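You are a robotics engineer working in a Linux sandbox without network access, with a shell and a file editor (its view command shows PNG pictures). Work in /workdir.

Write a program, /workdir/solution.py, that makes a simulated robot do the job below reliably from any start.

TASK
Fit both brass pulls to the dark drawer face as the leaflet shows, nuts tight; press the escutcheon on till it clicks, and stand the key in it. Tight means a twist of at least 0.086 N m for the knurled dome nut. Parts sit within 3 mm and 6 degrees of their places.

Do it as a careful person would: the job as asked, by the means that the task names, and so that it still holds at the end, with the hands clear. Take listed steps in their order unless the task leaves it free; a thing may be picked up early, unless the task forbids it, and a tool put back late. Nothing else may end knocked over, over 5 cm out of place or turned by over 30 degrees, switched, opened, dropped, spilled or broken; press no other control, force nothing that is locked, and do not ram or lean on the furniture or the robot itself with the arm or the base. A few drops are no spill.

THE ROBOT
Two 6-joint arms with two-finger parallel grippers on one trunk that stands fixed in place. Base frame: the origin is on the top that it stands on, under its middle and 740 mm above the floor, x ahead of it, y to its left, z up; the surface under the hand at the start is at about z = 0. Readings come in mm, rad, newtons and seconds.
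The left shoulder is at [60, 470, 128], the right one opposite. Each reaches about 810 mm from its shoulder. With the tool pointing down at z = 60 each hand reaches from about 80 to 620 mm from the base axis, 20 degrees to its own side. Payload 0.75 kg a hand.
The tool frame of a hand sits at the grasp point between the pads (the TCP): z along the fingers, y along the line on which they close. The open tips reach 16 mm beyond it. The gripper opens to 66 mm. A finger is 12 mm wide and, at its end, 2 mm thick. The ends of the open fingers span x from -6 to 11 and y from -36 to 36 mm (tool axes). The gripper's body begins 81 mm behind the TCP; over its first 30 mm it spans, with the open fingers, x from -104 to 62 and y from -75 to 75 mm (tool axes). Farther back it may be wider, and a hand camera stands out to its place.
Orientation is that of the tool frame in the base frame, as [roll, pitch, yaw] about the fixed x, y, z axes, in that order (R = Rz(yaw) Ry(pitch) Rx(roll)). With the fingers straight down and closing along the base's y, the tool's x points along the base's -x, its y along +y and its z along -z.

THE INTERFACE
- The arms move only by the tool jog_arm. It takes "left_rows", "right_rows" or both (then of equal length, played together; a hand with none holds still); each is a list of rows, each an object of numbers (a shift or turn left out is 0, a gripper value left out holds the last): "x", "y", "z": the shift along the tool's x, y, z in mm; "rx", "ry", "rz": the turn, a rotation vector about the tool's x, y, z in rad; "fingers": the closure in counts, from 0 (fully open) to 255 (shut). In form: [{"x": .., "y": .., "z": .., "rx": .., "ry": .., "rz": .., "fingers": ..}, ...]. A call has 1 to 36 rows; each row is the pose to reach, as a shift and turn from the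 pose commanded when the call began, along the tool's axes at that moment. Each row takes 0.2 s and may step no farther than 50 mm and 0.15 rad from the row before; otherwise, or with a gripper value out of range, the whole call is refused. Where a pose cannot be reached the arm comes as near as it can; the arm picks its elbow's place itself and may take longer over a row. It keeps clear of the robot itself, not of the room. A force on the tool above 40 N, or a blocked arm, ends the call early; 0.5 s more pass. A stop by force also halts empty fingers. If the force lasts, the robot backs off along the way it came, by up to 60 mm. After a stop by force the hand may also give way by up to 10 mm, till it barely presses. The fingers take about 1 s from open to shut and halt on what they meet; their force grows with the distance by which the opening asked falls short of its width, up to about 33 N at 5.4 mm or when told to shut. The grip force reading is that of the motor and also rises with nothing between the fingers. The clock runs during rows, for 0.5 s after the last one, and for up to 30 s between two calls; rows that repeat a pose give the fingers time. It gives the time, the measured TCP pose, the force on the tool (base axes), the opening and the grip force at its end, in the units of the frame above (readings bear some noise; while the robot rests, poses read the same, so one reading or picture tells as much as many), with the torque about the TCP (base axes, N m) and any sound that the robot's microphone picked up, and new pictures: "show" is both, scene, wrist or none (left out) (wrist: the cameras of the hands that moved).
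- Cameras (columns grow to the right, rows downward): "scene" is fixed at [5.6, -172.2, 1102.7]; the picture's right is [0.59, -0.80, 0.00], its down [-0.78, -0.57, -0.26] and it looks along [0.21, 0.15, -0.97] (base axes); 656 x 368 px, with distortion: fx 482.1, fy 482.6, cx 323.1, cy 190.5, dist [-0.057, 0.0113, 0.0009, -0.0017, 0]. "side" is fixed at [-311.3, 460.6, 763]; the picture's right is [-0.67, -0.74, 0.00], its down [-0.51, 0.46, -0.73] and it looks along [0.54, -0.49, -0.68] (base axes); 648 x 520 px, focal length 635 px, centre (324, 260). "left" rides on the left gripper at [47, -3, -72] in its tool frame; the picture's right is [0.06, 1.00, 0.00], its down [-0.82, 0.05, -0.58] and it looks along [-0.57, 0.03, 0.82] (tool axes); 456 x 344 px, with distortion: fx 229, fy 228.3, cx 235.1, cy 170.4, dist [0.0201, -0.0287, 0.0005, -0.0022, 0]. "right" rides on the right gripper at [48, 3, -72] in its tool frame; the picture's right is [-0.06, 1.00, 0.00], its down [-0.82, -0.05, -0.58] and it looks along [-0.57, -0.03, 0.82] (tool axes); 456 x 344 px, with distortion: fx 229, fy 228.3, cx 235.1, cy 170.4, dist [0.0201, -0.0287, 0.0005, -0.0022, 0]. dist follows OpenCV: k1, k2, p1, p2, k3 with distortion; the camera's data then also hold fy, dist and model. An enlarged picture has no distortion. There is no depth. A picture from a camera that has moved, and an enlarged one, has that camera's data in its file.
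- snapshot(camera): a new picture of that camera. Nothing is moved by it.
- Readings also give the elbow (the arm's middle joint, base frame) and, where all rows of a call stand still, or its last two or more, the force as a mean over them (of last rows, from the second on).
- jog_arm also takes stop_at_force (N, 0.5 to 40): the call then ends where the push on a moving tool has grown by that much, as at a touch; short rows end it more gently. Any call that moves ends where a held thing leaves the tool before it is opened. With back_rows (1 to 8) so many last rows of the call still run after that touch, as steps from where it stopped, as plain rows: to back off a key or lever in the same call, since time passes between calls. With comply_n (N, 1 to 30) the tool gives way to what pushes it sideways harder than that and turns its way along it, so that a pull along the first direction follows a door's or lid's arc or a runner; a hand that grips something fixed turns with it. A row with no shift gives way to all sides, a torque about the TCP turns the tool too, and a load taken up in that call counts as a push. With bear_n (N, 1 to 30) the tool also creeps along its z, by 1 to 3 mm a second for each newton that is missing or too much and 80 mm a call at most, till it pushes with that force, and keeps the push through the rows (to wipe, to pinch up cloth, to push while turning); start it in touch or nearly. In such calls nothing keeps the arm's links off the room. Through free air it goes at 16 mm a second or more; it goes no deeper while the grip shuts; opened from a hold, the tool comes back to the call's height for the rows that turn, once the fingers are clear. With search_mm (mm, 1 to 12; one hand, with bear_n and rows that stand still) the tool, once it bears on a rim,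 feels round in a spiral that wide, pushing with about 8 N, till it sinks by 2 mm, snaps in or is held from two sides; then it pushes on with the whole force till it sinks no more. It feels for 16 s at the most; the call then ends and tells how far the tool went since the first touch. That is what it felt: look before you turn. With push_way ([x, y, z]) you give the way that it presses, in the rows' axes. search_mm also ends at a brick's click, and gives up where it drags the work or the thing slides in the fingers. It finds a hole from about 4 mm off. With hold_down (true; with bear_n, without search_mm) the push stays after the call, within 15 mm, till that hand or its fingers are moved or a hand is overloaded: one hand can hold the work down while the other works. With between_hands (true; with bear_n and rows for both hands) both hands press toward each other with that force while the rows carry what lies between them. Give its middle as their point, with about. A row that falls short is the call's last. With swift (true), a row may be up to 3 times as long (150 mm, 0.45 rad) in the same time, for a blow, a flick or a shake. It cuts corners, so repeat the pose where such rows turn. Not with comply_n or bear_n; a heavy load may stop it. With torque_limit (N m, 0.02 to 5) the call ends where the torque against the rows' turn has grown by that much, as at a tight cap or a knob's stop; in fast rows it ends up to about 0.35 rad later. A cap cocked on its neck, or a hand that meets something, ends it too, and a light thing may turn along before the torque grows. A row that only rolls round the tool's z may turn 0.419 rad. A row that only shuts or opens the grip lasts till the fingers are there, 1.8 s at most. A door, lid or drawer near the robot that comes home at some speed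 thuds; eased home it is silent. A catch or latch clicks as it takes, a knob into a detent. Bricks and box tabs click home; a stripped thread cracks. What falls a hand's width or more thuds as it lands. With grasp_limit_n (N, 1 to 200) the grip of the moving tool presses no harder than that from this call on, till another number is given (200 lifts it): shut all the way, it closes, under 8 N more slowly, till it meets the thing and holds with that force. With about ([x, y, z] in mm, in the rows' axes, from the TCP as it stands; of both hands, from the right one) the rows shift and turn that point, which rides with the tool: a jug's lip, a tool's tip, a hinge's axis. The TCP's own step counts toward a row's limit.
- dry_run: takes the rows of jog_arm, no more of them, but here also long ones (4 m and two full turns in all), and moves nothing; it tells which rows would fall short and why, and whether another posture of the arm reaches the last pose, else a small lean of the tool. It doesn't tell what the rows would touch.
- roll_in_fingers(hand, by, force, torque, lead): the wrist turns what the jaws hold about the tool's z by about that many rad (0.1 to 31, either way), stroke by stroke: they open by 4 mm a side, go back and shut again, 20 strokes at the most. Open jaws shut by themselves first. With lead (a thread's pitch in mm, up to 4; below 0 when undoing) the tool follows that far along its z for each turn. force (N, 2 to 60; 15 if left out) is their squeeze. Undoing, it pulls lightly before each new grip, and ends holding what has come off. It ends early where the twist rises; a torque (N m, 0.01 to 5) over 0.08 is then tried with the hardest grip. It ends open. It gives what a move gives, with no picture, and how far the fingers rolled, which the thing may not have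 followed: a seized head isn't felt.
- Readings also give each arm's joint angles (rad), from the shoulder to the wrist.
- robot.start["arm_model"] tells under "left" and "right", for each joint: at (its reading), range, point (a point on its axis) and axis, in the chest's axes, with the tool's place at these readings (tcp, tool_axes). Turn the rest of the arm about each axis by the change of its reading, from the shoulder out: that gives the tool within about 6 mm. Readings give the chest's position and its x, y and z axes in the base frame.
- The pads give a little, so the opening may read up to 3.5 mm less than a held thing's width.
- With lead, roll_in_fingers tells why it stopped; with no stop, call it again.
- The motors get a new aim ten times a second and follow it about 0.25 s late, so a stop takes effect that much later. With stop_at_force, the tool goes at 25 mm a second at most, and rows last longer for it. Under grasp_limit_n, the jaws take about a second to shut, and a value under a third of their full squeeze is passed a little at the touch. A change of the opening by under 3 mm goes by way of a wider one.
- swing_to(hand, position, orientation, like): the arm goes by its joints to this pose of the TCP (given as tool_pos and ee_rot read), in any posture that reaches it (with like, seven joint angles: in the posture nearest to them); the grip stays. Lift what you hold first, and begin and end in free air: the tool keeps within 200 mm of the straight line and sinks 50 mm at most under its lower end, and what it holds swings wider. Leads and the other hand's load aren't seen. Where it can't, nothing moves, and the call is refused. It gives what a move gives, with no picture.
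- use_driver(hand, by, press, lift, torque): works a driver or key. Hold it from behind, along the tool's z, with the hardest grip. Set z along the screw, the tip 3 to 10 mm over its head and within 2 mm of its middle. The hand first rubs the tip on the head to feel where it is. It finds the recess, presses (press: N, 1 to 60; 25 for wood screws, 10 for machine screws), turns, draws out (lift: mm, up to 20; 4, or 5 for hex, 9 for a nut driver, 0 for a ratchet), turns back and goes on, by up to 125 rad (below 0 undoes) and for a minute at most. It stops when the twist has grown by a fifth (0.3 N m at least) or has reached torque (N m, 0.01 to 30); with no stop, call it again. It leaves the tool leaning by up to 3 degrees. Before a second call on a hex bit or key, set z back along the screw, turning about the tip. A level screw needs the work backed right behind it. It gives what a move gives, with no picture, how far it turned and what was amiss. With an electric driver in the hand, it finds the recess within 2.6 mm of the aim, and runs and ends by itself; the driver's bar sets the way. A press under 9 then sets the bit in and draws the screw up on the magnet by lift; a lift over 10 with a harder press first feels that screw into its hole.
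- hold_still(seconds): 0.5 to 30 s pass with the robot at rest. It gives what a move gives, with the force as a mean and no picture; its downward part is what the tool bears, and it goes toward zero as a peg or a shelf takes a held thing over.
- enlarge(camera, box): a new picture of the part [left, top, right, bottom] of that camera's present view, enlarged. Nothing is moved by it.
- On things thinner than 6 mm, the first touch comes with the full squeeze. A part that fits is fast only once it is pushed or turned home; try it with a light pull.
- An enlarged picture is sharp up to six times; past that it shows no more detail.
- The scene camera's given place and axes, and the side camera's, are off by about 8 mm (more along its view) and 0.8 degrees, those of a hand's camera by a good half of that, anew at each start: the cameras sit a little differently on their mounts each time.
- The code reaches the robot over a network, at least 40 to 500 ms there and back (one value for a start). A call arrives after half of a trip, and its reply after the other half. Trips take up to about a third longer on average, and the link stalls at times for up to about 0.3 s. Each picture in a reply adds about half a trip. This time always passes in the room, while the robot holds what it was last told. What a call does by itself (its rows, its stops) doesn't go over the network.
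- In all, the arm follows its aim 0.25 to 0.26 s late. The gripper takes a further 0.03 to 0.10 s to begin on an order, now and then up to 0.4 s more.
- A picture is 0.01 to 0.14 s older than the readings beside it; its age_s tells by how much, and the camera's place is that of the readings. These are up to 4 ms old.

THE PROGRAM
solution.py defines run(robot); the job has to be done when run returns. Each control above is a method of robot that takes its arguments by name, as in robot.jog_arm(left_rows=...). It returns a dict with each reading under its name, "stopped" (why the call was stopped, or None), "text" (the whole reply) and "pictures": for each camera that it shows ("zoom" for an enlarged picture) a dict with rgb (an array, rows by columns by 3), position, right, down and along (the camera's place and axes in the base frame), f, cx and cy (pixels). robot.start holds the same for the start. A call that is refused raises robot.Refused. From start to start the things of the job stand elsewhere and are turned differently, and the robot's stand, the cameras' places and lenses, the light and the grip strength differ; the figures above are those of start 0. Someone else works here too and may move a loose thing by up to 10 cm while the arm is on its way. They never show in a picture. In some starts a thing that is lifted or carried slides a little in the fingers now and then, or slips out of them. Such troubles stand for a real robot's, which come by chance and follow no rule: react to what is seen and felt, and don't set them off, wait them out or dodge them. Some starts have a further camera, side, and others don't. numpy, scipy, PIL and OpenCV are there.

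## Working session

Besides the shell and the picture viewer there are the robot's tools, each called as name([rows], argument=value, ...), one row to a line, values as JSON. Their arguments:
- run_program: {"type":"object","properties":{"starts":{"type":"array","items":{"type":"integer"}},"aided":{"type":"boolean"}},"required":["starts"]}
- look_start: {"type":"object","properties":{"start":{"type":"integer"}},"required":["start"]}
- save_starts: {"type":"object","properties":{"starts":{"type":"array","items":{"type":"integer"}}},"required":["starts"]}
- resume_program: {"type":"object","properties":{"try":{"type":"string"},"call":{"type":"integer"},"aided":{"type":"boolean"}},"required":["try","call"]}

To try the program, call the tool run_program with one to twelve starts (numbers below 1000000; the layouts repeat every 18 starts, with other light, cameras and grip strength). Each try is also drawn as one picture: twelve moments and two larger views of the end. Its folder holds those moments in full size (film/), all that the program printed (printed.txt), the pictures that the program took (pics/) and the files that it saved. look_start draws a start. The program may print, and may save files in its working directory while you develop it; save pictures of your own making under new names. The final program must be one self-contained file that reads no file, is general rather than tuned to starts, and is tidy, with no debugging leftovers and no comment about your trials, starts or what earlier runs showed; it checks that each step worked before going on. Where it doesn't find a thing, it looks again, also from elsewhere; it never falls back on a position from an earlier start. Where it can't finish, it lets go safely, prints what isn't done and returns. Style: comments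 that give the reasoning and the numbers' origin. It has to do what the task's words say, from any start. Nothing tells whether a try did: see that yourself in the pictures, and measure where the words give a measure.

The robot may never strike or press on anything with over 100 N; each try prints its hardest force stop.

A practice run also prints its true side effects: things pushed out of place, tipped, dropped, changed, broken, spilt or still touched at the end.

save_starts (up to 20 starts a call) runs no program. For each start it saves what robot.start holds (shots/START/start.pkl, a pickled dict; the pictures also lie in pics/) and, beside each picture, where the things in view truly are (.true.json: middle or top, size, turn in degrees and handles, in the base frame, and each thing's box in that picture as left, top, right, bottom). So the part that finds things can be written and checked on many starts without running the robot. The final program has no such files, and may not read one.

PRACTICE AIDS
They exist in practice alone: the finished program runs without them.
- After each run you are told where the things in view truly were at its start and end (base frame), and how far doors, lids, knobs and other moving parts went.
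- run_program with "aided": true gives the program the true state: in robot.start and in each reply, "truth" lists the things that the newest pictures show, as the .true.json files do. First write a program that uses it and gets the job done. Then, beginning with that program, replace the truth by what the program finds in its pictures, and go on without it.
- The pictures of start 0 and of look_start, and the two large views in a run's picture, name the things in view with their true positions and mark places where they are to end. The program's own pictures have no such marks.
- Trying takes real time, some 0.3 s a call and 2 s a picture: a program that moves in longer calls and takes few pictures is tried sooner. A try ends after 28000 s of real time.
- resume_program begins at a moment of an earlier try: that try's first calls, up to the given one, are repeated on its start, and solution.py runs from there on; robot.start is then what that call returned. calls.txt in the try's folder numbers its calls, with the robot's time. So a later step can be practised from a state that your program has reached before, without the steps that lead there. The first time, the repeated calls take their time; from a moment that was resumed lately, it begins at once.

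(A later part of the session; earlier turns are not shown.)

run_program(starts=[1,2,3,5,6,8,12,13,15,17], aided=true)

```text
start 1: the program ran to its end; ended at 1608 s after 1046 calls; force stops 0; side effects: none; picture: runs/039_start1/film.png
truly, at the start (base frame, mm): brass backplate middle [277.0, 423.0, 22.0], turned -89.0 degrees; brass bail middle [369.0, 302.0, 11.0], turned 160.0 degrees; brass backplate middle [371.0, 423.0, 22.0], turned -94.0 degrees; brass bail middle [183.0, 288.0, 3.0], turned -179.0 degrees; brass pivot collar middle [408.0, 133.0, 6.0], turned 157.0 degrees; brass pivot collar middle [138.0, 42.0, 6.0], turned 154.0 degrees; brass pivot collar middle [72.0, -275.0, 6.0], turned -138.0 degrees; brass pivot collar middle [434.0, -300.0, 6.0], turned -156.0 degrees; steel drawer key middle [363.0, -256.0, 41.0], turned -90.0 degrees; knurled dome nut middle [207.0, 132.0, 7.0], turned -111.0 degrees; knurled dome nut middle [336.0, -221.0, 16.0], turned 121.0 degrees; knurled dome nut middle [242.0, 160.0, 7.0], turned 17.0 degrees; knurled dome nut middle [277.0, -242.0, 16.0], turned 47.0 degrees; brass escutcheon middle [356.0, -161.0, 20.0], turned -96.0 degrees; brasses leaflet middle [569.0, 110.0, 133.0], turned -93.0 degrees
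truly, at the end (base frame, mm): brass backplate middle [322.0, 205.0, 39.0], turned -90.0 degrees; brass bail middle [299.0, -5.0, 40.0], turned -90.0 degrees; brass backplate middle [321.0, -5.0, 39.0], turned -90.0 degrees; brass bail middle [300.0, 204.0, 40.0], turned -90.0 degrees; brass pivot collar middle [319.0, 33.0, 44.0], turned -113.0 degrees; brass pivot collar middle [138.0, 42.0, 6.0], turned 154.0 degrees; brass pivot collar middle [319.0, -43.0, 44.0], turned 170.0 degrees; brass pivot collar middle [336.0, -23.0, 44.0], turned -134.0 degrees; steel drawer key middle [363.0, -256.0, 41.0], turned -90.0 degrees; knurled dome nut middle [207.0, 132.0, 7.0], turned -111.0 degrees; knurled dome nut middle [336.0, -221.0, 16.0], turned 121.0 degrees; knurled dome nut middle [242.0, 160.0, 7.0], turned 17.0 degrees; knurled dome nut middle [319.0, 33.0, 58.0], turned -113.0 degrees; brass escutcheon middle [356.0, -161.0, 20.0], turned -96.0 degrees; work gloves middle [598.0, 549.0, 13.0], turned -70.0 degrees; magnifying glass middle [630.0, -360.0, 9.0], turned -115.0 degrees

start 2: the program ran to its end; ended at 2074 s after 1013 calls; force stops 0; side effects: none; picture: runs/039_start2/film.png
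truly, at the start (base frame, mm): brass backplate middle [233.0, 416.0, 22.0], turned -80.0 degrees; brass bail middle [125.0, 94.0, 3.0], turned 9.0 degrees; brass backplate middle [307.0, 435.0, 22.0], turned -90.0 degrees; brass bail middle [347.0, 310.0, 12.0], turned 52.0 degrees; brass pivot collar middle [419.0, -211.0, 6.0], turned 101.0 degrees; brass pivot collar middle [335.0, -129.0, 6.0], turned 9.0 degrees; brass pivot collar middle [75.0, -294.0, 6.0], turned -102.0 degrees; brass pivot collar middle [130.0, -46.0, 6.0], turned -76.0 degrees; steel drawer key middle [313.0, -306.0, 41.0], turned -90.0 degrees; knurled dome nut middle [126.0, -175.0, 7.0], turned 151.0 degrees; knurled dome nut middle [248.0, -196.0, 16.0], turned -83.0 degrees; knurled dome nut middle [335.0, -389.0, 7.0], turned -23.0 degrees; knurled dome nut middle [193.0, 45.0, 7.0], turned 168.0 degrees; brass escutcheon middle [311.0, -214.0, 20.0], turned -87.0 degrees; brasses leaflet middle [473.0, 32.0, 133.0], turned -86.0 degrees; work gloves middle [548.0, 499.0, 13.0], turned -70.0 degrees
truly, at the end (base frame, mm): brass backplate middle [271.0, -56.0, 39.0], turned -90.0 degrees; brass bail middle [250.0, 155.0, 40.0], turned -90.0 degrees; brass backplate middle [271.0, 155.0, 39.0], turned -90.0 degrees; brass bail middle [250.0, -58.0, 40.0], turned 91.0 degrees; brass pivot collar middle [269.0, -93.0, 48.0], turned 2.0 degrees; brass pivot collar middle [269.0, -18.0, 44.0], turned -77.0 degrees; brass pivot collar middle [152.0, -3.0, 7.0], turned 160.0 degrees; brass pivot collar middle [130.0, -46.0, 6.0], turned -76.0 degrees; steel drawer key middle [313.0, -306.0, 41.0], turned -90.0 degrees; knurled dome nut middle [126.0, -175.0, 7.0], turned 151.0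 degrees; knurled dome nut middle [248.0, -196.0, 16.0], turned -83.0 degrees; knurled dome nut middle [269.0, -17.0, 58.0], turned 128.0 degrees; knurled dome nut middle [193.0, 45.0, 7.0], turned 168.0 degrees; brass escutcheon middle [311.0, -214.0, 20.0], turned -87.0 degrees; work gloves middle [548.0, 499.0, 13.0], turned -70.0 degrees; magnifying glass middle [580.0, -410.0, 9.0], turned -115.0 degrees

start 3: the program ran to its end; ended at 1399 s after 813 calls; force stops 0; side effects: none; picture: runs/039_start3/film.png
truly, at the start (base frame, mm): brass backplate middle [285.0, 384.0, 21.0], turned -94.0 degrees; brass bail middle [172.0, 221.0, 3.0], turned -171.0 degrees; brass backplate middle [357.0, 385.0, 22.0], turned -90.0 degrees; brass bail middle [437.0, 331.0, 9.0], turned 83.0 degrees; brass pivot collar middle [293.0, -256.0, 15.0], turned 135.0 degrees; brass pivot collar middle [176.0, -355.0, 6.0], turned -133.0 degrees; brass pivot collar middle [209.0, -219.0, 8.0], turned -97.0 degrees; brass pivot collar middle [204.0, -381.0, 8.0], turned 94.0 degrees; steel drawer key middle [363.0, -356.0, 41.0], turned -90.0 degrees; knurled dome nut middle [491.0, -426.0, 7.0], turned -85.0 degrees; knurled dome nut middle [396.0, -41.0, 7.0], turned 86.0 degrees; knurled dome nut middle [117.0, -53.0, 7.0], turned -169.0 degrees; knurled dome nut middle [195.0, -170.0, 7.0], turned 71.0 degrees; brass escutcheon middle [364.0, -283.0, 19.0], turned -83.0 degrees; brasses leaflet middle [556.0, -53.0, 133.0], turned -91.0 degrees; magnifying glass middle [630.0, -460.0, 9.0], turned -115.0 degrees
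truly, at the end (base frame, mm): brass backplate middle [321.0, -106.0, 39.0], turned -89.0 degrees; brass bail middle [300.0, -106.0, 40.0], turned -89.0 degrees; brass backplate middle [321.0, 105.0, 39.0], turned -90.0 degrees; brass bail middle [300.0, 105.0, 40.0], turned -90.0 degrees; brass pivot collar middle [319.0, -67.0, 44.0], turned 124.0 degrees; brass pivot collar middle [319.0, -143.0, 44.0], turned -107.0 degrees; brass pivot collar middle [209.0, -219.0, 8.0], turned -97.0 degrees; brass pivot collar middle [337.0, -127.0, 44.0], turned -101.0 degrees; steel drawer key middle [363.0, -356.0, 41.0], turned -90.0 degrees; knurled dome nut middle [319.0, -67.0, 58.0], turned -164.0 degrees; knurled dome nut middle [396.0, -41.0, 7.0], turned 86.0 degrees; knurled dome nut middle [117.0, -53.0, 7.0], turned -169.0 degrees; knurled dome nut middle [195.0, -170.0, 7.0], turned 71.0 degrees; brass escutcheon middle [364.0, -283.0, 19.0], turned -83.0 degrees; work gloves middle [598.0, 449.0, 13.0], turned -70.0 degrees; magnifying glass middle [630.0, -460.0, 9.0], turned -115.0 degrees

start 5: the program ran to its end; ended at 1454 s after 960 calls; force stops 0; side effects: none; picture: runs/039_start5/film.png
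truly, at the start (base frame, mm): brass backplate middle [222.0, 371.0, 22.0], turned -99.0 degrees; brass bail middle [147.0, 175.0, 3.0], turned -165.0 degrees; brass backplate middle [326.0, 370.0, 19.0], turned -84.0 degrees; brass bail middle [330.0, 234.0, 17.0], turned -78.0 degrees; brass pivot collar middle [213.0, -253.0, 15.0], turned -92.0 degrees; brass pivot collar middle [195.0, -476.0, 6.0], turned -75.0 degrees; brass pivot collar middle [236.0, -357.0, 15.0], turned -12.0 degrees; brass pivot collar middle [341.0, -97.0, 6.0], turned 13.0 degrees; steel drawer key middle [313.0, -356.0, 41.0], turned -90.0 degrees; knurled dome nut middle [334.0, -53.0, 7.0], turned 119.0 degrees; knurled dome nut middle [192.0, -20.0, 7.0], turned -122.0 degrees; knurled dome nut middle [348.0, -190.0, 7.0], turned -30.0 degrees; knurled dome nut middle [147.0, -196.0, 7.0], turned 162.0 degrees; brass escutcheon middle [311.0, -252.0, 20.0], turned -80.0 degrees; brasses leaflet middle [496.0, -2.0, 133.0], turned -96.0 degrees
truly, at the end (base frame, mm): brass backplate middle [271.0, 105.0, 39.0], turned -90.0 degrees; brass bail middle [249.0, -105.0, 40.0], turned -90.0 degrees; brass backplate middle [270.0, -106.0, 39.0], turned -90.0 degrees; brass bail middle [248.0, 105.0, 40.0], turned -90.0 degrees; brass pivot collar middle [213.0, -253.0, 15.0], turned -92.0 degrees; brass pivot collar middle [269.0, -67.0, 44.0], turned 172.0 degrees; brass pivot collar middle [269.0, -143.0, 44.0], turned 18.0 degrees; brass pivot collar middle [341.0, -97.0, 6.0], turned 13.0 degrees; steel drawer key middle [313.0, -356.0, 41.0], turned -90.0 degrees; knurled dome nut middle [334.0, -53.0, 7.0], turned 119.0 degrees; knurled dome nut middle [192.0, -20.0,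 7.0], turned -122.0 degrees; knurled dome nut middle [269.0, -67.0, 58.0], turned 84.0 degrees; knurled dome nut middle [259.0, -115.0, 45.0], turned -27.0 degrees; brass escutcheon middle [311.0, -252.0, 20.0], turned -80.0 degrees; work gloves middle [548.0, 449.0, 13.0], turned -70.0 degrees; magnifying glass middle [580.0, -460.0, 9.0], turned -115.0 degrees

start 6: the program ran to its end; ended at 966 s after 709 calls; force stops 0; side effects: none; picture: runs/039_start6/film.png
truly, at the start (base frame, mm): brass backplate middle [275.0, 436.0, 22.0], turned -95.0 degrees; brass bail middle [361.0, 308.0, 22.0], turned 23.0 degrees; brass backplate middle [357.0, 435.0, 22.0], turned -90.0 degrees; brass bail middle [188.0, 298.0, 3.0], turned -104.0 degrees; brass pivot collar middle [163.0, -267.0, 6.0], turned 21.0 degrees; brass pivot collar middle [479.0, -243.0, 6.0], turned -33.0 degrees; brass pivot collar middle [208.0, -98.0, 6.0], turned -67.0 degrees; brass pivot collar middle [435.0, -323.0, 6.0], turned 17.0 degrees; steel drawer key middle [363.0, -306.0, 41.0], turned -90.0 degrees; knurled dome nut middle [258.0, -216.0, 16.0], turned -56.0 degrees; knurled dome nut middle [122.0, -146.0, 7.0], turned -180.0 degrees; knurled dome nut middle [195.0, -210.0, 7.0], turned -2.0 degrees; knurled dome nut middle [208.0, -171.0, 7.0], turned -100.0 degrees; brass escutcheon middle [309.0, -231.0, 10.0], turned -71.0 degrees; brasses leaflet middle [504.0, 27.0, 133.0], turned -91.0 degrees
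truly, at the end (base frame, mm): brass backplate middle [322.0, -54.0, 39.0], turned -90.0 degrees; brass bail middle [388.0, 21.0, 3.0], turned -91.0 degrees; brass backplate middle [321.0, 155.0, 39.0], turned -90.0 degrees; brass bail middle [300.0, 154.0, 40.0], turned -90.0 degrees; brass pivot collar middle [163.0, -267.0, 6.0], turned 21.0 degrees; brass pivot collar middle [479.0, -243.0, 6.0], turned -33.0 degrees; brass pivot collar middle [208.0, -98.0, 6.0], turned -67.0 degrees; brass pivot collar middle [435.0, -323.0, 6.0], turned 17.0 degrees; steel drawer key middle [363.0, -306.0, 41.0], turned -90.0 degrees; knurled dome nut middle [258.0, -216.0, 16.0], turned -56.0 degrees; knurled dome nut middle [122.0, -146.0, 7.0], turned -180.0 degrees; knurled dome nut middle [195.0, -210.0, 7.0], turned -2.0 degrees; knurled dome nut middle [208.0, -171.0, 7.0], turned -100.0 degrees; brass escutcheon middle [309.0, -231.0, 10.0], turned -71.0 degrees; brasses leaflet middle [504.0, 27.0, 133.0], turned -91.0 degrees; magnifying glass middle [630.0, -410.0, 9.0], turned -115.0 degrees
eError('too many troubles')
                    ^^^^^^^^^^^^^^^^^^^^^^^^^^^^^^^^^^^^^^^
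RuntimeError: too many troubles

start 8: the program ran to its end; ended at 1394 s after 909 calls; force stops 0; side effects: none; picture: runs/039_start8/film.png
truly, at the start (base frame, mm): brass backplate middle [273.0, 373.0, 22.0], turned -87.0 degrees; brass bail middle [161.0, 65.0, 3.0], turned 67.0 degrees; brass backplate middle [381.0, 368.0, 19.0], turned -85.0 degrees; brass bail middle [178.0, 193.0, 3.0], turned -169.0 degrees; brass pivot collar middle [290.0, -372.0, 15.0], turned 159.0 degrees; brass pivot collar middle [308.0, -189.0, 6.0], turned -91.0 degrees; brass pivot collar middle [193.0, -414.0, 6.0], turned 110.0 degrees; brass pivot collar middle [497.0, -290.0, 6.0], turned 56.0 degrees; steel drawer key middle [363.0, -356.0, 41.0], turned -90.0 degrees; knurled dome nut middle [240.0, -70.0, 7.0], turned -177.0 degrees; knurled dome nut middle [375.0, -68.0, 7.0], turned 7.0 degrees; knurled dome nut middle [174.0, -335.0, 7.0], turned -94.0 degrees; knurled dome nut middle [163.0, -198.0, 7.0], turned 117.0 degrees; brass escutcheon middle [291.0, -301.0, 10.0], turned -117.0 degrees; brasses leaflet middle [535.0, -9.0, 133.0], turned -86.0 degrees
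truly, at the end (base frame, mm): brass backplate middle [321.0, 104.0, 39.0], turned -91.0 degrees; brass bail middle [300.0, -105.0, 40.0], turned -90.0 degrees; brass backplate middle [321.0, -105.0, 39.0], turned -89.0 degrees; brass bail middle [299.0, 106.0, 40.0], turned -90.0 degrees; brass pivot collar middle [319.0, -143.0, 44.0], turned 179.0 degrees; brass pivot collar middle [308.0, -189.0, 6.0], turned -91.0 degrees; brass pivot collar middle [319.0, -67.0, 44.0], turned 168.0 degrees; brass pivot collar middle [497.0, -290.0, 6.0], turned 56.0 degrees; steel drawer key middle [363.0, -356.0, 41.0], turned -90.0 degrees; knurled dome nut middle [240.0, -70.0, 7.0], turned -177.0 degrees; knurled dome nut middle [375.0, -68.0, 7.0], turned 7.0 degrees; knurled dome nut middle [319.0, -67.0, 58.0], turned -15.0 degrees; knurled dome nut middle [163.0, -198.0, 7.0], turned 117.0 degrees; brass escutcheon middle [291.0, -301.0, 10.0], turned -117.0 degrees; work gloves middle [598.0, 449.0, 13.0], turned -70.0 degrees; magnifying glass middle [630.0, -460.0, 9.0], turned -115.0 degrees

start 12: the program ran to its end; ended at 1115 s after 742 calls; force stops 0; side effects: none; picture: runs/039_start12/film.png
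truly, at the start (base frame, mm): brass backplate middle [287.0, 468.0, 21.0], turned -92.0 degrees; brass bail middle [210.0, 180.0, 3.0], turned -80.0 degrees; brass backplate middle [367.0, 467.0, 22.0], turned -95.0 degrees; brass bail middle [227.0, 344.0, 15.0], turned -36.0 degrees; brass pivot collar middle [213.0, 7.0, 6.0], turned -173.0 degrees; brass pivot collar middle [98.0, -208.0, 6.0], turned -42.0 degrees; brass pivot collar middle [162.0, -350.0, 6.0], turned 28.0 degrees; brass pivot collar middle [497.0, -252.0, 6.0], turned 71.0 degrees; steel drawer key middle [363.0, -256.0, 41.0], turned -90.0 degrees; knurled dome nut middle [409.0, 63.0, 7.0], turned -60.0 degrees; knurled dome nut middle [277.0, -98.0, 7.0], turned -114.0 degrees; knurled dome nut middle [75.0, -58.0, 7.0], turned -86.0 degrees; knurled dome nut middle [399.0, 21.0, 7.0], turned 98.0 degrees; brass escutcheon middle [358.0, -208.0, 10.0], turned -92.0 degrees; brasses leaflet middle [557.0, 113.0, 133.0], turned -84.0 degrees
truly, at the end (base frame, mm): brass backplate middle [320.0, -5.0, 39.0], turned -90.0 degrees; brass bail middle [299.0, -6.0, 40.0], turned -90.0 degrees; brass backplate middle [321.0, 205.0, 39.0], turned -90.0 degrees; brass bail middle [300.0, 204.0, 40.0], turned -90.0 degrees; brass pivot collar middle [213.0, 7.0, 6.0], turned -173.0 degrees; brass pivot collar middle [98.0, -208.0, 6.0], turned -42.0 degrees; brass pivot collar middle [319.0, 32.0, 44.0], turned -66.0 degrees; brass pivot collar middle [319.0, -43.0, 44.0], turned 36.0 degrees; steel drawer key middle [363.0, -256.0, 41.0], turned -90.0 degrees; knurled dome nut middle [409.0, 63.0, 7.0], turned -60.0 degrees; knurled dome nut middle [319.0, 33.0, 58.0], turned -46.0 degrees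; knurled dome nut middle [75.0, -58.0, 7.0], turned -86.0 degrees; knurled dome nut middle [399.0, 21.0, 7.0], turned 98.0 degrees; brass escutcheon middle [358.0, -208.0, 10.0], turned -92.0 degrees; work gloves middle [598.0, 549.0, 13.0], turned -70.0 degrees; magnifying glass middle [630.0, -360.0, 9.0], turned -115.0 degrees

start 13: the program ran to its end; ended at 1141 s after 772 calls; force stops 0; side effects: none; picture: runs/039_start13/film.png
truly, at the start (base frame, mm): brass backplate middle [286.0, 371.0, 21.0], turned -92.0 degrees; brass bail middle [370.0, 244.0, 12.0], turned 131.0 degrees; brass backplate middle [379.0, 371.0, 19.0], turned -89.0 degrees; brass bail middle [198.0, 389.0, 3.0], turned -90.0 degrees; brass pivot collar middle [427.0, -16.0, 6.0], turned -89.0 degrees; brass pivot collar middle [432.0, -64.0, 6.0], turned 130.0 degrees; brass pivot collar middle [212.0, -221.0, 8.0], turned 90.0 degrees; brass pivot collar middle [137.0, -180.0, 6.0], turned 55.0 degrees; steel drawer key middle [363.0, -356.0, 41.0], turned -90.0 degrees; knurled dome nut middle [189.0, -280.0, 7.0], turned -83.0 degrees; knurled dome nut middle [274.0, -380.0, 16.0], turned 0.0 degrees; knurled dome nut middle [101.0, -334.0, 7.0], turned -173.0 degrees; knurled dome nut middle [228.0, -37.0, 7.0], turned 68.0 degrees; brass escutcheon middle [304.0, -319.0, 10.0], turned -82.0 degrees; brasses leaflet middle [583.0, -89.0, 133.0], turned -85.0 degrees
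truly, at the end (base frame, mm): brass backplate middle [320.0, -106.0, 39.0], turned -90.0 degrees; brass bail middle [299.0, 104.0, 46.0], turned -90.0 degrees; brass backplate middle [322.0, 104.0, 39.0], turned -90.0 degrees; brass bail middle [320.0, 100.0, 44.0], turned -96.0 degrees; brass pivot collar middle [427.0, -16.0, 6.0], turned -89.0 degrees; brass pivot collar middle [432.0, -64.0, 6.0], turned 130.0 degrees; brass pivot collar middle [212.0, -221.0, 8.0], turned 90.0 degrees; brass pivot collar middle [137.0, -180.0, 6.0], turned 55.0 degrees; steel drawer key middle [363.0, -356.0, 41.0], turned -90.0 degrees; knurled dome nut middle [189.0, -280.0, 7.0], turned -83.0 degrees; knurled dome nut middle [274.0, -380.0, 16.0], turned 0.0 degrees; knurled dome nut middle [101.0, -334.0, 7.0], turned -173.0 degrees; knurled dome nut middle [228.0, -37.0, 7.0], turned 68.0 degrees; brass escutcheon middle [304.0, -319.0, 10.0], turned -82.0 degrees; work gloves middle [598.0, 449.0, 13.0], turned -70.0 degrees; magnifying glass middle [630.0, -460.0, 9.0], turned -115.0 degrees
Giving up, as no bail is to be found.

start 15: the program ran to its end; ended at 1328 s after 748 calls; force stops 0; side effects: none; picture: runs/039_start15/film.png
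truly, at the start (base frame, mm): brass backplate middle [272.0, 435.0, 22.0], turned -90.0 degrees; brass bail middle [166.0, 53.0, 3.0], turned -26.0 degrees; brass backplate middle [349.0, 412.0, 22.0], turned -81.0 degrees; brass bail middle [183.0, 306.0, 3.0], turned 20.0 degrees; brass pivot collar middle [241.0, -24.0, 6.0], turned -160.0 degrees; brass pivot collar middle [457.0, -231.0, 6.0], turned -180.0 degrees; brass pivot collar middle [431.0, -277.0, 6.0], turned 114.0 degrees; brass pivot collar middle [150.0, -130.0, 6.0], turned 59.0 degrees; steel drawer key middle [363.0, -306.0, 41.0], turned -90.0 degrees; knurled dome nut middle [391.0, 126.0, 7.0], turned -16.0 degrees; knurled dome nut middle [322.0, -399.0, 7.0], turned -151.0 degrees; knurled dome nut middle [296.0, -140.0, 7.0], turned -173.0 degrees; knurled dome nut middle [228.0, -92.0, 7.0], turned -1.0 degrees; brass escutcheon middle [279.0, -231.0, 14.0], turned -120.0 degrees; brasses leaflet middle [549.0, 42.0, 133.0], turned -100.0 degrees
truly, at the end (base frame, mm): brass backplate middle [321.0, 155.0, 39.0], turned -90.0 degrees; brass bail middle [302.0, -60.0, 42.0], turned -85.0 degrees; brass backplate middle [322.0, -55.0, 39.0], turned -90.0 degrees; brass bail middle [299.0, 154.0, 40.0], turned -89.0 degrees; brass pivot collar middle [241.0, -24.0, 6.0], turned -160.0 degrees; brass pivot collar middle [319.0, -93.0, 48.0], turned 51.0 degrees; brass pivot collar middle [319.0, -16.0, 44.0], turned -95.0 degrees; brass pivot collar middle [150.0, -130.0, 6.0], turned 59.0 degrees; steel drawer key middle [363.0, -306.0, 41.0], turned -90.0 degrees; knurled dome nut middle [391.0, 126.0, 7.0], turned -16.0 degrees; knurled dome nut middle [319.0, -17.0, 58.0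], turned -64.0 degrees; knurled dome nut middle [296.0, -140.0, 7.0], turned -173.0 degrees; knurled dome nut middle [228.0, -92.0, 7.0], turned -1.0 degrees; brass escutcheon middle [279.0, -231.0, 14.0], turned -120.0 degrees; work gloves middle [598.0, 499.0, 13.0], turned -70.0 degrees; magnifying glass middle [630.0, -410.0, 9.0], turned -115.0 degrees

start 17: the program ran to its end; ended at 1254 s after 780 calls; force stops 0; side effects: none; picture: runs/039_start17/film.png
truly, at the start (base frame, mm): brass backplate middle [222.0, 335.0, 22.0], turned -90.0 degrees; brass bail middle [317.0, 170.0, 17.0], turned -62.0 degrees; brass backplate middle [321.0, 324.0, 21.0], turned -80.0 degrees; brass bail middle [138.0, 53.0, 3.0], turned -44.0 degrees; brass pivot collar middle [257.0, -332.0, 15.0], turned 179.0 degrees; brass pivot collar middle [206.0, -309.0, 15.0], turned -16.0 degrees; brass pivot collar middle [389.0, -316.0, 6.0], turned -136.0 degrees; brass pivot collar middle [361.0, -156.0, 6.0], turned -169.0 degrees; steel drawer key middle [313.0, -406.0, 41.0], turned -90.0 degrees; knurled dome nut middle [365.0, -230.0, 7.0], turned 83.0 degrees; knurled dome nut middle [210.0, -356.0, 16.0], turned -33.0 degrees; knurled dome nut middle [138.0, -90.0, 7.0], turned 163.0 degrees; knurled dome nut middle [132.0, -193.0, 7.0], turned 146.0 degrees; brass escutcheon middle [312.0, -318.0, 20.0], turned -78.0 degrees; brasses leaflet middle [510.0, -20.0, 133.0], turned -92.0 degrees; magnifying glass middle [580.0, -510.0, 9.0], turned -115.0 degrees
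truly, at the end (base frame, mm): brass backplate middle [271.0, 55.0, 39.0], turned -90.0 degrees; brass bail middle [249.0, 54.0, 40.0], turned -90.0 degrees; brass backplate middle [271.0, -155.0, 39.0], turned -90.0 degrees; brass bail middle [234.0, -163.0, 40.0], turned -54.0 degrees; brass pivot collar middle [249.0, -204.0, 43.0], turned -166.0 degrees; brass pivot collar middle [269.0, -192.0, 44.0], turned -18.0 degrees; brass pivot collar middle [165.0, -7.0, 6.0], turned -104.0 degrees; brass pivot collar middle [269.0, -117.0, 44.0], turned 34.0 degrees; steel drawer key middle [313.0, -406.0, 41.0], turned -90.0 degrees; knurled dome nut middle [269.0, -117.0, 58.0], turned 160.0 degrees; knurled dome nut middle [272.0, 41.0, 45.0], turned 117.0 degrees; knurled dome nut middle [138.0, -90.0, 7.0], turned 163.0 degrees; knurled dome nut middle [132.0, -193.0, 7.0], turned 146.0 degrees; brass escutcheon middle [312.0, -318.0, 20.0], turned -78.0 degrees; work gloves middle [548.0, 399.0, 13.0], turned -70.0 degrees; magnifying glass middle [580.0, -510.0, 9.0], turned -115.0 degrees
```

```bash
cd /workdir && cp v/solution_033.py solution.py; for s in 2 15 17 13 6; do echo "== $s"; grep -h -E 'DROP|DONE|TROUBLE|is_seen bail|TRUTH brass bail|PICK bail|identify \[.bai.\]|PUT bail' runs/039_start$s/log.txt | sed 's/ tool t.*//' | cut -c1-92 | awk '/DONE collar/{c++} c<1' | grep -v backplate | uniq -f2 | head -24; done
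```

```text
== 2
[178 356]  PICK bail left [327.4 325.9  12.6] y53 t2
[191 389] DROP bail [282. -46. 100.]
[193 392] TROUBLE the bail has slipped in the fingers
[250 504]  identify ['bai'] [250. -91.  42.] -> 0.78 bail [238.9 -67.7  43. ] y118 t6
[250 504]    TRUTH brass bail [255.0, -62.0, 42.0] -63.0 176
[250 504]  PICK bail right [238.9 -67.7  43. ] y118 t6
[274 556]    fit is_seen bail [269.5 -51.6  40. ] y-89 t0 0.97
[275 559] DONE bail t=559
[286 580]  PICK bail left [120.9 115.4   2.2] y10 t3
[290 587] TROUBLE the bail is not where it was seen
[300 602]  PICK bail left [57.1 86.2  2. ] y-7 t3
[309 627]  PUT bail left [165.6 103.4   3.9] y-164 t0
[322 656]  PICK bail left [161.6  95.2   2.6] y-174 t2
[333 682] DROP bail [233. 202.  88.]
[335 685] TROUBLE the bail has slipped in the fingers
[385 778]  identify ['bai'] [266. 198.  42.] -> 0.90 bail [282.1 193.4  39.6] y-100 t5
[385 778]    TRUTH brass bail [264.0, 194.0, 40.0] -101.0 3
[385 778]    TRUTH brass bail [249.0, -55.0, 40.0] 90.0 180
[385 778]  PICK bail left [282.1 193.4  39.6] y-100 t5
[395 800]  PUT bail left [174.9 152.    3.7] y-85 t0
[408 825]  PICK bail left [176.5 161.6   2.6] y-77 t4
[433 874]    fit is_seen bail [267.7 157.9  40. ] y-89 t0 0.91
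[434 877] DONE bail t=877
[440 890]    fit is_seen bail [269.7 -51.6  40. ] y-89 t0 0.97
== 15
[198 330]  PICK bail left [173.2 327.9   1.9] y21 t3
[223 374]    fit is_seen bail [319.1 159.5  40. ] y-89 t0 0.93
[224 376] DONE bail t=376
[236 397]  PICK bail right [175.9  73.3   1.7] y-25 t3
[246 423] DROP bail [313. -47.  87.]
[248 426] TROUBLE the bail has slipped in the fingers
[295 502]    TRUTH brass bail [310.0, -56.0, 43.0] -98.0 9
[295 502]    TRUTH brass bail [299.0, 154.0, 40.0] -89.0 0
[300 508]  identify ['bai'] [296. -53.  42.] -> 0.86 bail [332.9 -52.9  45.1] y-96 t8
[300 508]    TRUTH brass bail [310.0, -56.0, 43.0] -98.0 9
[300 508]    TRUTH brass bail [299.0, 154.0, 40.0] -89.0 0
[300 508]  PICK bail right [332.9 -52.9  45.1] y-96 t8
[322 541]    fit is_seen bail [322.6 -50.5  40. ] y-89 t0 0.97
[323 543] DONE bail t=543
[329 554]    fit is_seen bail [318.9 159.3  40. ] y-89 t0 0.90
[330 556] DONE bail t=556
[352 598] DROP collar [347. -87.  94.]
[354 600] TROUBLE the collar has slipped in the fingers
== 17
[207 328]  PICK bail left [333.6 184.9  19.1] y-62 t18
[217 347]  PUT bail left [133.8 185.9   7.9] y-110 t4
[230 368]  PICK bail left [133.6 186.8   2.4] y-109 t3
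[254 406]    fit is_seen bail [269.9  59.6  40. ] y-90 t0 0.93
[255 408] DONE bail t=408
[260 413]  PICK bail right [152.7  71.2   2.8] y-43 t2
[271 440] DROP bail [253. -57.  96.]
[273 442] TROUBLE the bail has slipped in the fingers
[323 512]  identify ['bai'] [301. -54.  42.] -> 0.94 bail [319.6 -40.2  39.9] y-81 t6
[323 512]    TRUTH brass bail [249.0, 54.0, 40.0] -90.0 0
[323 512]    TRUTH brass bail [298.0, -49.0, 41.0] -81.0 5
[323 512]  PICK bail right [319.6 -40.2  39.9] y-81 t6
[344 545]    fit is_seen bail [ 272.5 -148.9   40. ] y-89 t0 0.95
[345 547] DONE bail t=547
[351 559]    fit is_seen bail [269.9  59.9  40. ] y-90 t0 0.92
[352 561] DONE bail t=561
[376 598] DROP collar [ 263. -189.   97.]
[378 601] TROUBLE the collar has slipped in the fingers
[463 731] TROUBLE the collar sticks above its seat
== 13
[265 380]  PICK bail left [220. 393.   3.] y-89 t2
[277 411] TROUBLE the fingers land on something beside the bail
[316 421]  PICK bail left [219.4 393.3   2.8] y-89 t3
[330 452] TROUBLE the fingers shut to 0.1 mm, which is not a bail
[379 465]  PICK bail left [220.  394.9   1.7] y-89 t5
[392 496]  PUT bail left [199.4  35.7   4.9] y-88 t1
[398 509]  PICK bail left [200.1  35.7   4. ] y-88 t0
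[409 529] DROP bail [317. 103. 103.]
[411 532] TROUBLE the bail has slipped in the fingers
[458 602]    TRUTH brass bail [320.0, 100.0, 44.0] -96.0 6
[467 615]  identify ['bai'] [345.  76.  42.] -> 0.67 bail [346.1 104.3  46.7] y-95 t22
[467 615]    TRUTH brass bail [320.0, 100.0, 44.0] -96.0 6
[467 615]  PICK bail left [346.1 104.3  46.7] y-95 t22
[478 634] TROUBLE the fingers shut to 0.1 mm, which is not a bail
[489 658]    TRUTH brass bail [320.0, 100.0, 44.0] -96.0 6
[501 679]  PICK bail left [359.9 236.8  11.6] y132 t3
[522 718]    fit is_seen bail [326.2 109.6  40. ] y-89 t0 0.87
[523 719] DONE bail t=719
[610 865]    TRUTH brass bail [299.0, 104.0, 46.0] -90.0 18
[610 865]    TRUTH brass bail [320.0, 100.0, 44.0] -96.0 6
[619 878]  identify ['bai'] [345.  76.  42.] -> 0.33 bail [324.3 109.6  38.7] y-25 t18
[619 878]    TRUTH brass bail [299.0, 104.0, 46.0] -90.0 18
[619 878]    TRUTH brass bail [320.0, 100.0, 44.0] -96.0 6
[715 1035]  identify ['bai'] [344.  77.  42.] -> 0.38 bail [350.5 104.5  50.6] y-79 t23
== 6
[154 250] TROUBLE the left arm stopped: stopped in row 4 (left hand): the held thing left th
[341 458]  PICK bail left [348.9 332.1  21.3] y24 t5
[355 493] DROP bail [319.  25.  91.]
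[357 496] TROUBLE the bail has slipped in the fingers
[409 576]  PICK bail left [203.1 297.1   2.8] y-103 t3
[436 619]    fit is_seen bail [317.2 158.5  40. ] y-90 t0 0.91
[437 621] DONE bail t=621
[450 645] TROUBLE there is no way to get at the bail
[709 966] TROUBLE the same step has failed too often
```

```bash
cd /workdir && cmp solution.py v/solution_033.py && echo same && ls && ls -d runs/* 2>/dev/null | tail -5; diff -r src v/src_033 | wc -l
```

```text
same
dev
mont.py
pics
runs
shots
solution.py
src
start0
truth.py
v
runs/039_start2
runs/039_start3
runs/039_start5
runs/039_start6
runs/039_start8
122
```

```bash
cd /workdir && diff -ru v/src_033 src; cat dev/build.py
```

```text
diff -ru v/src_033/65_finding.py src/65_finding.py
--- v/src_033/65_finding.py	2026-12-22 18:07:54.380592236 +0000
+++ src/65_finding.py	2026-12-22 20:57:14.616942112 +0000
@@ -61,12 +61,11 @@
         border = grown(view.hidden, 3)
         border[:3] = border[-3:] = border[:, :3] = border[:, -3:] = True
         for metal, height, patch in metal_patches(view):
-            if room.at(room.board, view.ground([patch.mean(0)], FACE_HEIGHT))[0]:
-                height += FACE_HEIGHT - 4
-            thing = Thing(metal, view.ground(patch, height))
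+            on_face = room.at(room.board, view.ground([patch.mean(0)], FACE_HEIGHT))[0]
+            thing = Thing(metal, view.ground(patch, height + on_face * (FACE_HEIGHT - 4)))
             steepness = -unit(thing.place - view.camera.p)[2]
             if (steepness > 0.55 and 8 < thing.size < 230 and room.at(room.open, thing.place)
-                    and room.in_sight(view.camera.p, thing.place, room.fixed)):
+                    and (on_face or room.in_sight(view.camera.p, thing.place, room.fixed))):
                 found.append((steepness - border[patch[:, 1], patch[:, 0]].any(), thing))
     things = []
     for _, thing in sorted(found, key=lambda item: -item[0]):
@@ -81,7 +80,7 @@
     The pictures are laid on level planes, where they coincide at the part's own
     height, and its silhouettes are slid over them."""
     cell, silhouettes = kind.silhouettes
-    place, slack = patch.place, int(max(25, (patch.size - kind.size) / 2 + 12) / cell)
+    place, slack = patch.place, int(max(25, abs(patch.size - kind.size) / 2 + 12) / cell)
     steps = np.arange(-slack - len(silhouettes[0]) // 2, slack + len(silhouettes[0]) // 2 + 1) * cell
     plane = np.stack(np.meshgrid(steps + place[0], steps + place[1], [0.0], indexing="ij"), -1)[:, :, 0]
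     best = [(-1.0, None)] * len(silhouettes)
@@ -95,7 +94,7 @@
                 middle = np.r_[place[:2] + (np.array([row, column]) - slack) * cell, height]
                 best[n] = match, Pose(axes, middle - axes @ middle_of(kind.shine(axes[2])))
     best.sort(key=lambda item: -item[0])
-    poses = [pose for match, pose in best if match > max(0.6 * best[0][0], 0.2)]
+    poses = [pose for match, pose in best if match > max(0.6 * best[0][0], 0.12)]
     return sum(([pose for pose in poses if abs(pose.tilt - tilt) < 0.1][:3]
                 for tilt in {round(pose.tilt, 2) for pose in poses}), [])
 
diff -ru v/src_033/80_job.py src/80_job.py
--- v/src_033/80_job.py	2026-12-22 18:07:54.380623706 +0000
+++ src/80_job.py	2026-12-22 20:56:41.357361472 +0000
@@ -148,8 +148,11 @@
                 if seen.metal == thing.metal and length(seen.place - thing.place) < within
                 and not any(other.covers(seen) for other in others)]
 
-    def examine(self, thing):
-        """Finds out from close by what a thing is and how it lies, or else forgets it."""
+    def examine(self, thing, wanted=None):
+        """Finds out from close by what a thing is and how it lies, or else forgets it.
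+
+        What lies on the drawer face is the wanted part, which has fallen there. The
+        patch may be only a piece of it, with the rest lost against the fitted brass."""
         seen, part = thing, None
         for attempt, tilt in enumerate((0.25 if thing.metal == "steel" else 0.1, 0.4, -0.15)):
             arm, second = self.approach(seen, tilt)
@@ -161,13 +164,15 @@
                     break
                 seen = thing
             elif length(seen.place - expected) < 35:
-                field = max(seen.size + 35, 70)
+                kinds, field = [kind for kind in HOLDS if seen.may_be(kind)], max(seen.size + 35, 70)
+                if wanted and self.is_on_face(seen):
+                    kinds, field = [wanted], max(field, 2 * wanted.size - seen.size + 10)
                 views = [self.look(arm, seen.place, field)]
                 self.room.go(arm, second)
                 views.append(self.look(arm, seen.place, field))
-                score, kind, pose = identify([kind for kind in HOLDS if seen.may_be(kind)], views, seen, self.face)
-                # A neighbour's brass spoils some of a plate's outline, but nothing else fits the rest.
-                if score > 0.7 - 0.08 * attempt * (kind is PLATE):
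+                score, kind, pose = identify(kinds, views, seen, self.face)
+                # Neighbours spoil or hide some of a big part's outline, but nothing else fits the rest.
+                if score > 0.7 - 0.08 * attempt * (kind in (PLATE, BAIL)):
                     part = Thing.known(kind, oriented(kind, pose, views, thing.face_down), views)
                     part.next = thing.next
                     break
@@ -182,6 +187,9 @@
             if other in self.things:
                 self.examine(other)
 
+    def is_on_face(self, thing):
+        return self.room.at(self.room.board, thing.place)
+
     def find(self, kind):
         """A loose part of that kind, with its pose known.
 
@@ -191,15 +199,15 @@
         for attempt in range(3):
             while True:
                 likely = [thing for thing in self.things if thing.may_be(kind)]
-                # A bail's thin wire may have shown in pieces only.
-                likely = likely or [thing for thing in self.things if not thing.kind and thing.metal == kind.metal]
+                # A bail's thin wire may have shown in pieces only, and so may a part among the fitted ones.
+                likely += [thing for thing in self.things if not thing.kind and thing.metal == kind.metal
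+                           and (self.is_on_face(thing) or not likely)]
                 if not likely:
                     break
-                thing = max(likely, key=lambda thing: (self.room.at(self.room.board, thing.place),
-                                                       thing.next, abs(thing.place[1])))
+                thing = max(likely, key=lambda thing: (self.is_on_face(thing), thing.next, abs(thing.place[1])))
                 if thing.pose:
                     return thing
-                self.examine(thing)
+                self.examine(thing, kind)
             if attempt < 2:
                 self.survey()
         raise Missing(f"no {kind.name} is to be found")
diff -ru v/src_033/90_fitting.py src/90_fitting.py
--- v/src_033/90_fitting.py	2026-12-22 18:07:54.380651996 +0000
+++ src/90_fitting.py	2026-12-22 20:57:14.617287952 +0000
@@ -26,6 +26,7 @@
         self.carried = None     # (arm, kind, the part's pose in the tool frame)
         self.taken_at = None    # the tool's pose when it last took a part
         self.begun = None       # (arm, seat, the tool's pose there) while a part may be on its seat
+        self.history = []       # what begun held for each of the fitted parts
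         self.lost = False       # whether a part has gone to some unknown place
 
     def has_clicked(self):
@@ -75,7 +76,8 @@
         # A last look, in the very posture of the grip and with the hand that takes it.
         view = self.look(arm, thing.place, thing.size + 40)
         pose = refined(kind, pose, [view], [4, 4, 0.7, 0.01, 0.01, 0.05], [5, 3, 1.5, 0.8])
-        if agreement(kind, pose, [view]) < 0.55:
+        # Of a part that lies among the fitted ones, the fingers may hide all that showed.
+        if agreement(kind, pose, [view]) < 0.55 and not self.is_on_face(thing):
             self.room.spurned.pop()
             raise Trouble(f"the {kind.name} is not where it was seen")
         # From above, the key's bow may have hidden the slot for its bit; from here it does not.
@@ -211,11 +213,12 @@
 
         The command goes 7 mm below the first touch. If the part stands on something,
         that makes a push of only some newtons, and the tool reads 1 to 3 mm lower."""
+        if kind is BAIL:    # with only 4 mm to go, it is aimed at the seat itself; the picture will tell
+            arm.settle(entry.raised(-4), held.p, 8)
+            return True
         arm.sink(arm.over(entry, held.p) + 7, held.p)
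         if kind is NUT:
             return self.catches_thread(arm, held)
-        if kind is BAIL:            # it has only 4 mm to go; the picture will tell
-            return True
         if kind is ESCUTCHEON:      # fingertips that reach below it land before it does
             way = min(3.5, lowest_tip(entry, 0) - FACE_HEIGHT - 0.7)
             return self.has_clicked() or arm.over(entry, held.p) < -way
@@ -243,13 +246,15 @@
     def secure(self, kind, anew=False):
         """Makes sure of the part that was left on its seat, and makes it fast if it takes that.
 
-        With anew, trouble has come between, and the hand first has to go back there."""
+        With anew, other things have come between, and the hand first has to go back there."""
         arm, seat, tool = self.begun
         hold = HOLDS[kind]
         if anew:
             self.hover(arm, tool, hold.release)
             if kind in (COLLAR, NUT, KEY):
                 self.descend(arm, tool.raised(3 * (kind is NUT)), hold.point)
+        elif kind in FLAT:
+            self.rise(arm)
         if kind is NUT:
             there = self.screws_tight(arm, seat, anew)
         elif kind in (COLLAR, KEY):
@@ -267,6 +272,7 @@
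             raise Trouble("the escutcheon does not click, and so is taken to lie face down")
         self.seats[kind].remove(seat)
         self.fitted.append((kind, seat))
+        self.history.append((arm, seat, tool))
         if kind is KEY:
             self.room.fixed = np.maximum(self.room.fixed, self.room.disc(seat.p, 16, seat(UP * KEY.size)[2]))
             self.refurnish()
@@ -280,13 +286,18 @@
         return HOLDS[kind].holds(gap)
 
     def is_seen(self, arm, kind, seat):
-        """Whether a flat part shows on its seat, to within 2.5 mm and 5 degrees."""
-        self.rise(arm)
+        """Whether a flat part shows on its seat. If it shows too far off, it is loose again.
+
+        Of the 3 mm and 6 degrees that the task allows, one of each is kept for the camera's error."""
         arm.grip(WIDEST)
         view = self.look(arm, seat(kind.middle), kind.size + 30)
         pose = refined(kind, seat, [view], [3, 3, 0.1, 0.005, 0.005, 0.1], [4, 2, 1])
-        return (agreement(kind, pose, [view]) > 0.55 and length(pose.p - seat.p) < 2.5
-                and abs(wrap(pose.yaw - seat.yaw)) < np.radians(5))
+        shows = agreement(kind, pose, [view]) > 0.55
+        if shows and (length(pose.p - seat.p) > 2 or abs(wrap(pose.yaw - seat.yaw)) > np.radians(5)):
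+            self.begun = None
+            self.things.append(Thing.known(kind, pose, [view]))
+            raise Trouble(f"the {kind.name} lies beside its seat")
+        return shows
 
     def press_home(self):
         """Presses the escutcheon with both fingertips till it clicks.
@@ -457,10 +468,20 @@
                 return
         raise Missing("the same step has failed too often")
 
+    def fill(self, kind):
+        seats = self.seats[kind]
+        self.persist(partial(self.advance, kind), lambda: not seats, 24 + 8 * len(seats))
+
     def work(self):
         self.persist(self.prepare, lambda: self.seats, 3)
-        for kind, seats in self.seats.items():
-            self.persist(partial(self.advance, kind), lambda: not seats, 24 + 8 * len(seats))
+        for kind in SEATS:
+            self.fill(kind)
+            # The first bail has lain loose in its lugs while the second was brought, and
+            # perhaps dropped, beside it. It gets another look before the collars lock it in.
+            if kind is BAIL:
+                self.begun = self.history.pop(-2)
+                self.seats[kind].append(self.fitted.pop(-2)[1])
+                self.fill(kind)
         if not self.has_clicked():      # the key may have levered the escutcheon loose
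             self.persist(self.press_home, self.has_clicked, 4)
 
# build.py [extra dev files...] -> solution.py ; with no args builds the final program
import sys,glob
s=''.join(open(f).read() for f in sorted(glob.glob('/workdir/src/*.py')))
if len(sys.argv)>1:
    for f in ['dev/harness.py']+sys.argv[1:]: s+='\n'+open('/workdir/'+f).read()
open('/workdir/solution.py','w').write(s); compile(s,'solution.py','exec'); print(len(s.splitlines()),'lines')
```

```bash
cd /workdir && python dev/build.py && awk 'length>120' solution.py | wc -l && grep -nEi "truth|debug|trial|start [0-9]|open\(|imwrite|\.save|pickle" solution.py | head; python -m pyflakes solution.py 2>&1 | head; cp solution.py v/solution_040.py; rm -rf v/src_040; cp -r src v/src_040; sed -n '/def advance/,$p' solution.py
```

```text
2649 lines
0
python3.13: No module named pyflakes
    def advance(self, kind):
        """Takes one such part a step on: to its seat, or else to a better place on the bench."""
        if self.begun:
            return self.secure(kind, anew=True)
        if self.lost:
            self.survey()
            self.lost = False
        seat = self.seats[kind][0] if self.carried else self.fetch(kind)
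        if seat:
            self.mount(seat)
            self.secure(kind)

    def ways(self, thing, grips, most=None):
        """The ways to take a thing that the robot allows, the best first."""
        ways = ways_to_take(self.room, self.arms, thing, grips)
        if thing.kind is not KEY:       # which would be in its own way
            ways = [(cost + self.room.approach_squeeze(arm, tool, HOLDS[thing.kind].opening), arm, tool)
                    for cost, arm, tool in ways]
        return [(cost, arm, tool) for cost, arm, tool in sorted(ways, key=lambda way: way[0])[:most]
                if cost < np.inf and arm.is_allowed(tool)]

    def fetch(self, kind):
        """Takes up a part and gives the seat that it is for; or only moves it, and gives None."""
        wanted = self.find(kind)
        # One that reaches over it would be thrown off, so that goes first.
        thing = next((other for other in self.things if other.pose and other.overhangs(wanted)), wanted)
        ways, seats = self.ways(thing, square_grips), self.seats[thing.kind]
        plan = thing.kind is kind and direct_plan(self.room, thing, ways, seats)
        if plan:
            _, arm, tool, seat = plan
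            self.pick(arm, thing, tool)
            return seat
        if kind is KEY:     # which would not stand on the bench
            self.room.spurned, thing.pose = [], None
            raise Trouble("there is no way to take the key")
        ways = ways or self.ways(thing, tipped_grips) or self.ways(thing, cramped_grips, most=30)
        if ways:
            choices = [(cost, arm, tool.inverse() @ thing.pose) for cost, arm, tool in ways]
            arm, index, place = resting_plan(self.room, self.arms, thing.kind, choices, seats)
            self.pick(arm, thing, ways[index][2])
            self.put(place).next = True
        else:
            self.room.spurned = []
            self.slide(thing)
        return None

    def free_hands(self):
        """After trouble: brings both hands into free air, and sets down what is carried.

        The key stays in the hand, since it would not stand on the bench."""
        if self.carried:
            arm, kind, held = self.carried
            hold = HOLDS[kind]
            threaded = (kind is NUT and self.begun and arm.q[5] > 1 - NUT_SWING
                        and arm.over(self.begun[2], held.p) < hold.entry)
            if threaded or not hold.holds(arm.gap):
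                self.lost = not self.begun
                self.let_go(arm, hold.release)
            else:
                self.begun = None
        for arm in self.arms:
            if self.room.margins(arm, arm.q)[0] < 15:
                self.rise(arm)
            arm.anchor()
        if self.carried and self.carried[1] is not KEY:
            arm, kind, held = self.carried
            self.put(resting_plan(self.room, self.arms, kind, [(0, arm, held)], self.seats[kind])[2]).pose = None

    def persist(self, step, done, rounds):
        """Repeats a step till it is done, freeing the hands after each trouble."""
        troubled = False
        for _ in range(rounds):
            try:
                if troubled:
                    self.free_hands()
                troubled = False
                step()
            except Missing:
                raise
            except MISHAPS as trouble:
                print(f"Trying again, as {trouble}.")
                troubled = True
            if done():
                return
        raise Missing("the same step has failed too often")

    def fill(self, kind):
        seats = self.seats[kind]
        self.persist(partial(self.advance, kind), lambda: not seats, 24 + 8 * len(seats))

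    def work(self):
        self.persist(self.prepare, lambda: self.seats, 3)
        for kind in SEATS:
            self.fill(kind)
            # The first bail has lain loose in its lugs while the second was brought, and
            # perhaps dropped, beside it. It gets another look before the collars lock it in.
            if kind is BAIL:
                self.begun = self.history.pop(-2)
                self.seats[kind].append(self.fitted.pop(-2)[1])
                self.fill(kind)
        if not self.has_clicked():      # the key may have levered the escutcheon loose
            self.persist(self.press_home, self.has_clicked, 4)

    def withdraw(self):
        """Leaves both hands empty and clear of the work. A key still held goes back in its block."""
        self.free_hands()
        if self.carried:
            self.stand_key_back()
        for arm in self.arms:
            self.park(arm)


def run(robot):
    fitter = Fitter(robot)
    for stage in (fitter.work, fitter.withdraw):
        try:
            stage()
        except MISHAPS as trouble:
            print(f"Giving up, as {trouble}.")
    for kind, places in SEATS.items():
        left = len(fitter.seats.get(kind, places))
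        if left:
            print(f"Not done: {kind.name}, {left} of {len(places)}.")
    if not fitter.has_clicked():
        print("Not done: the escutcheon has not clicked.")
```

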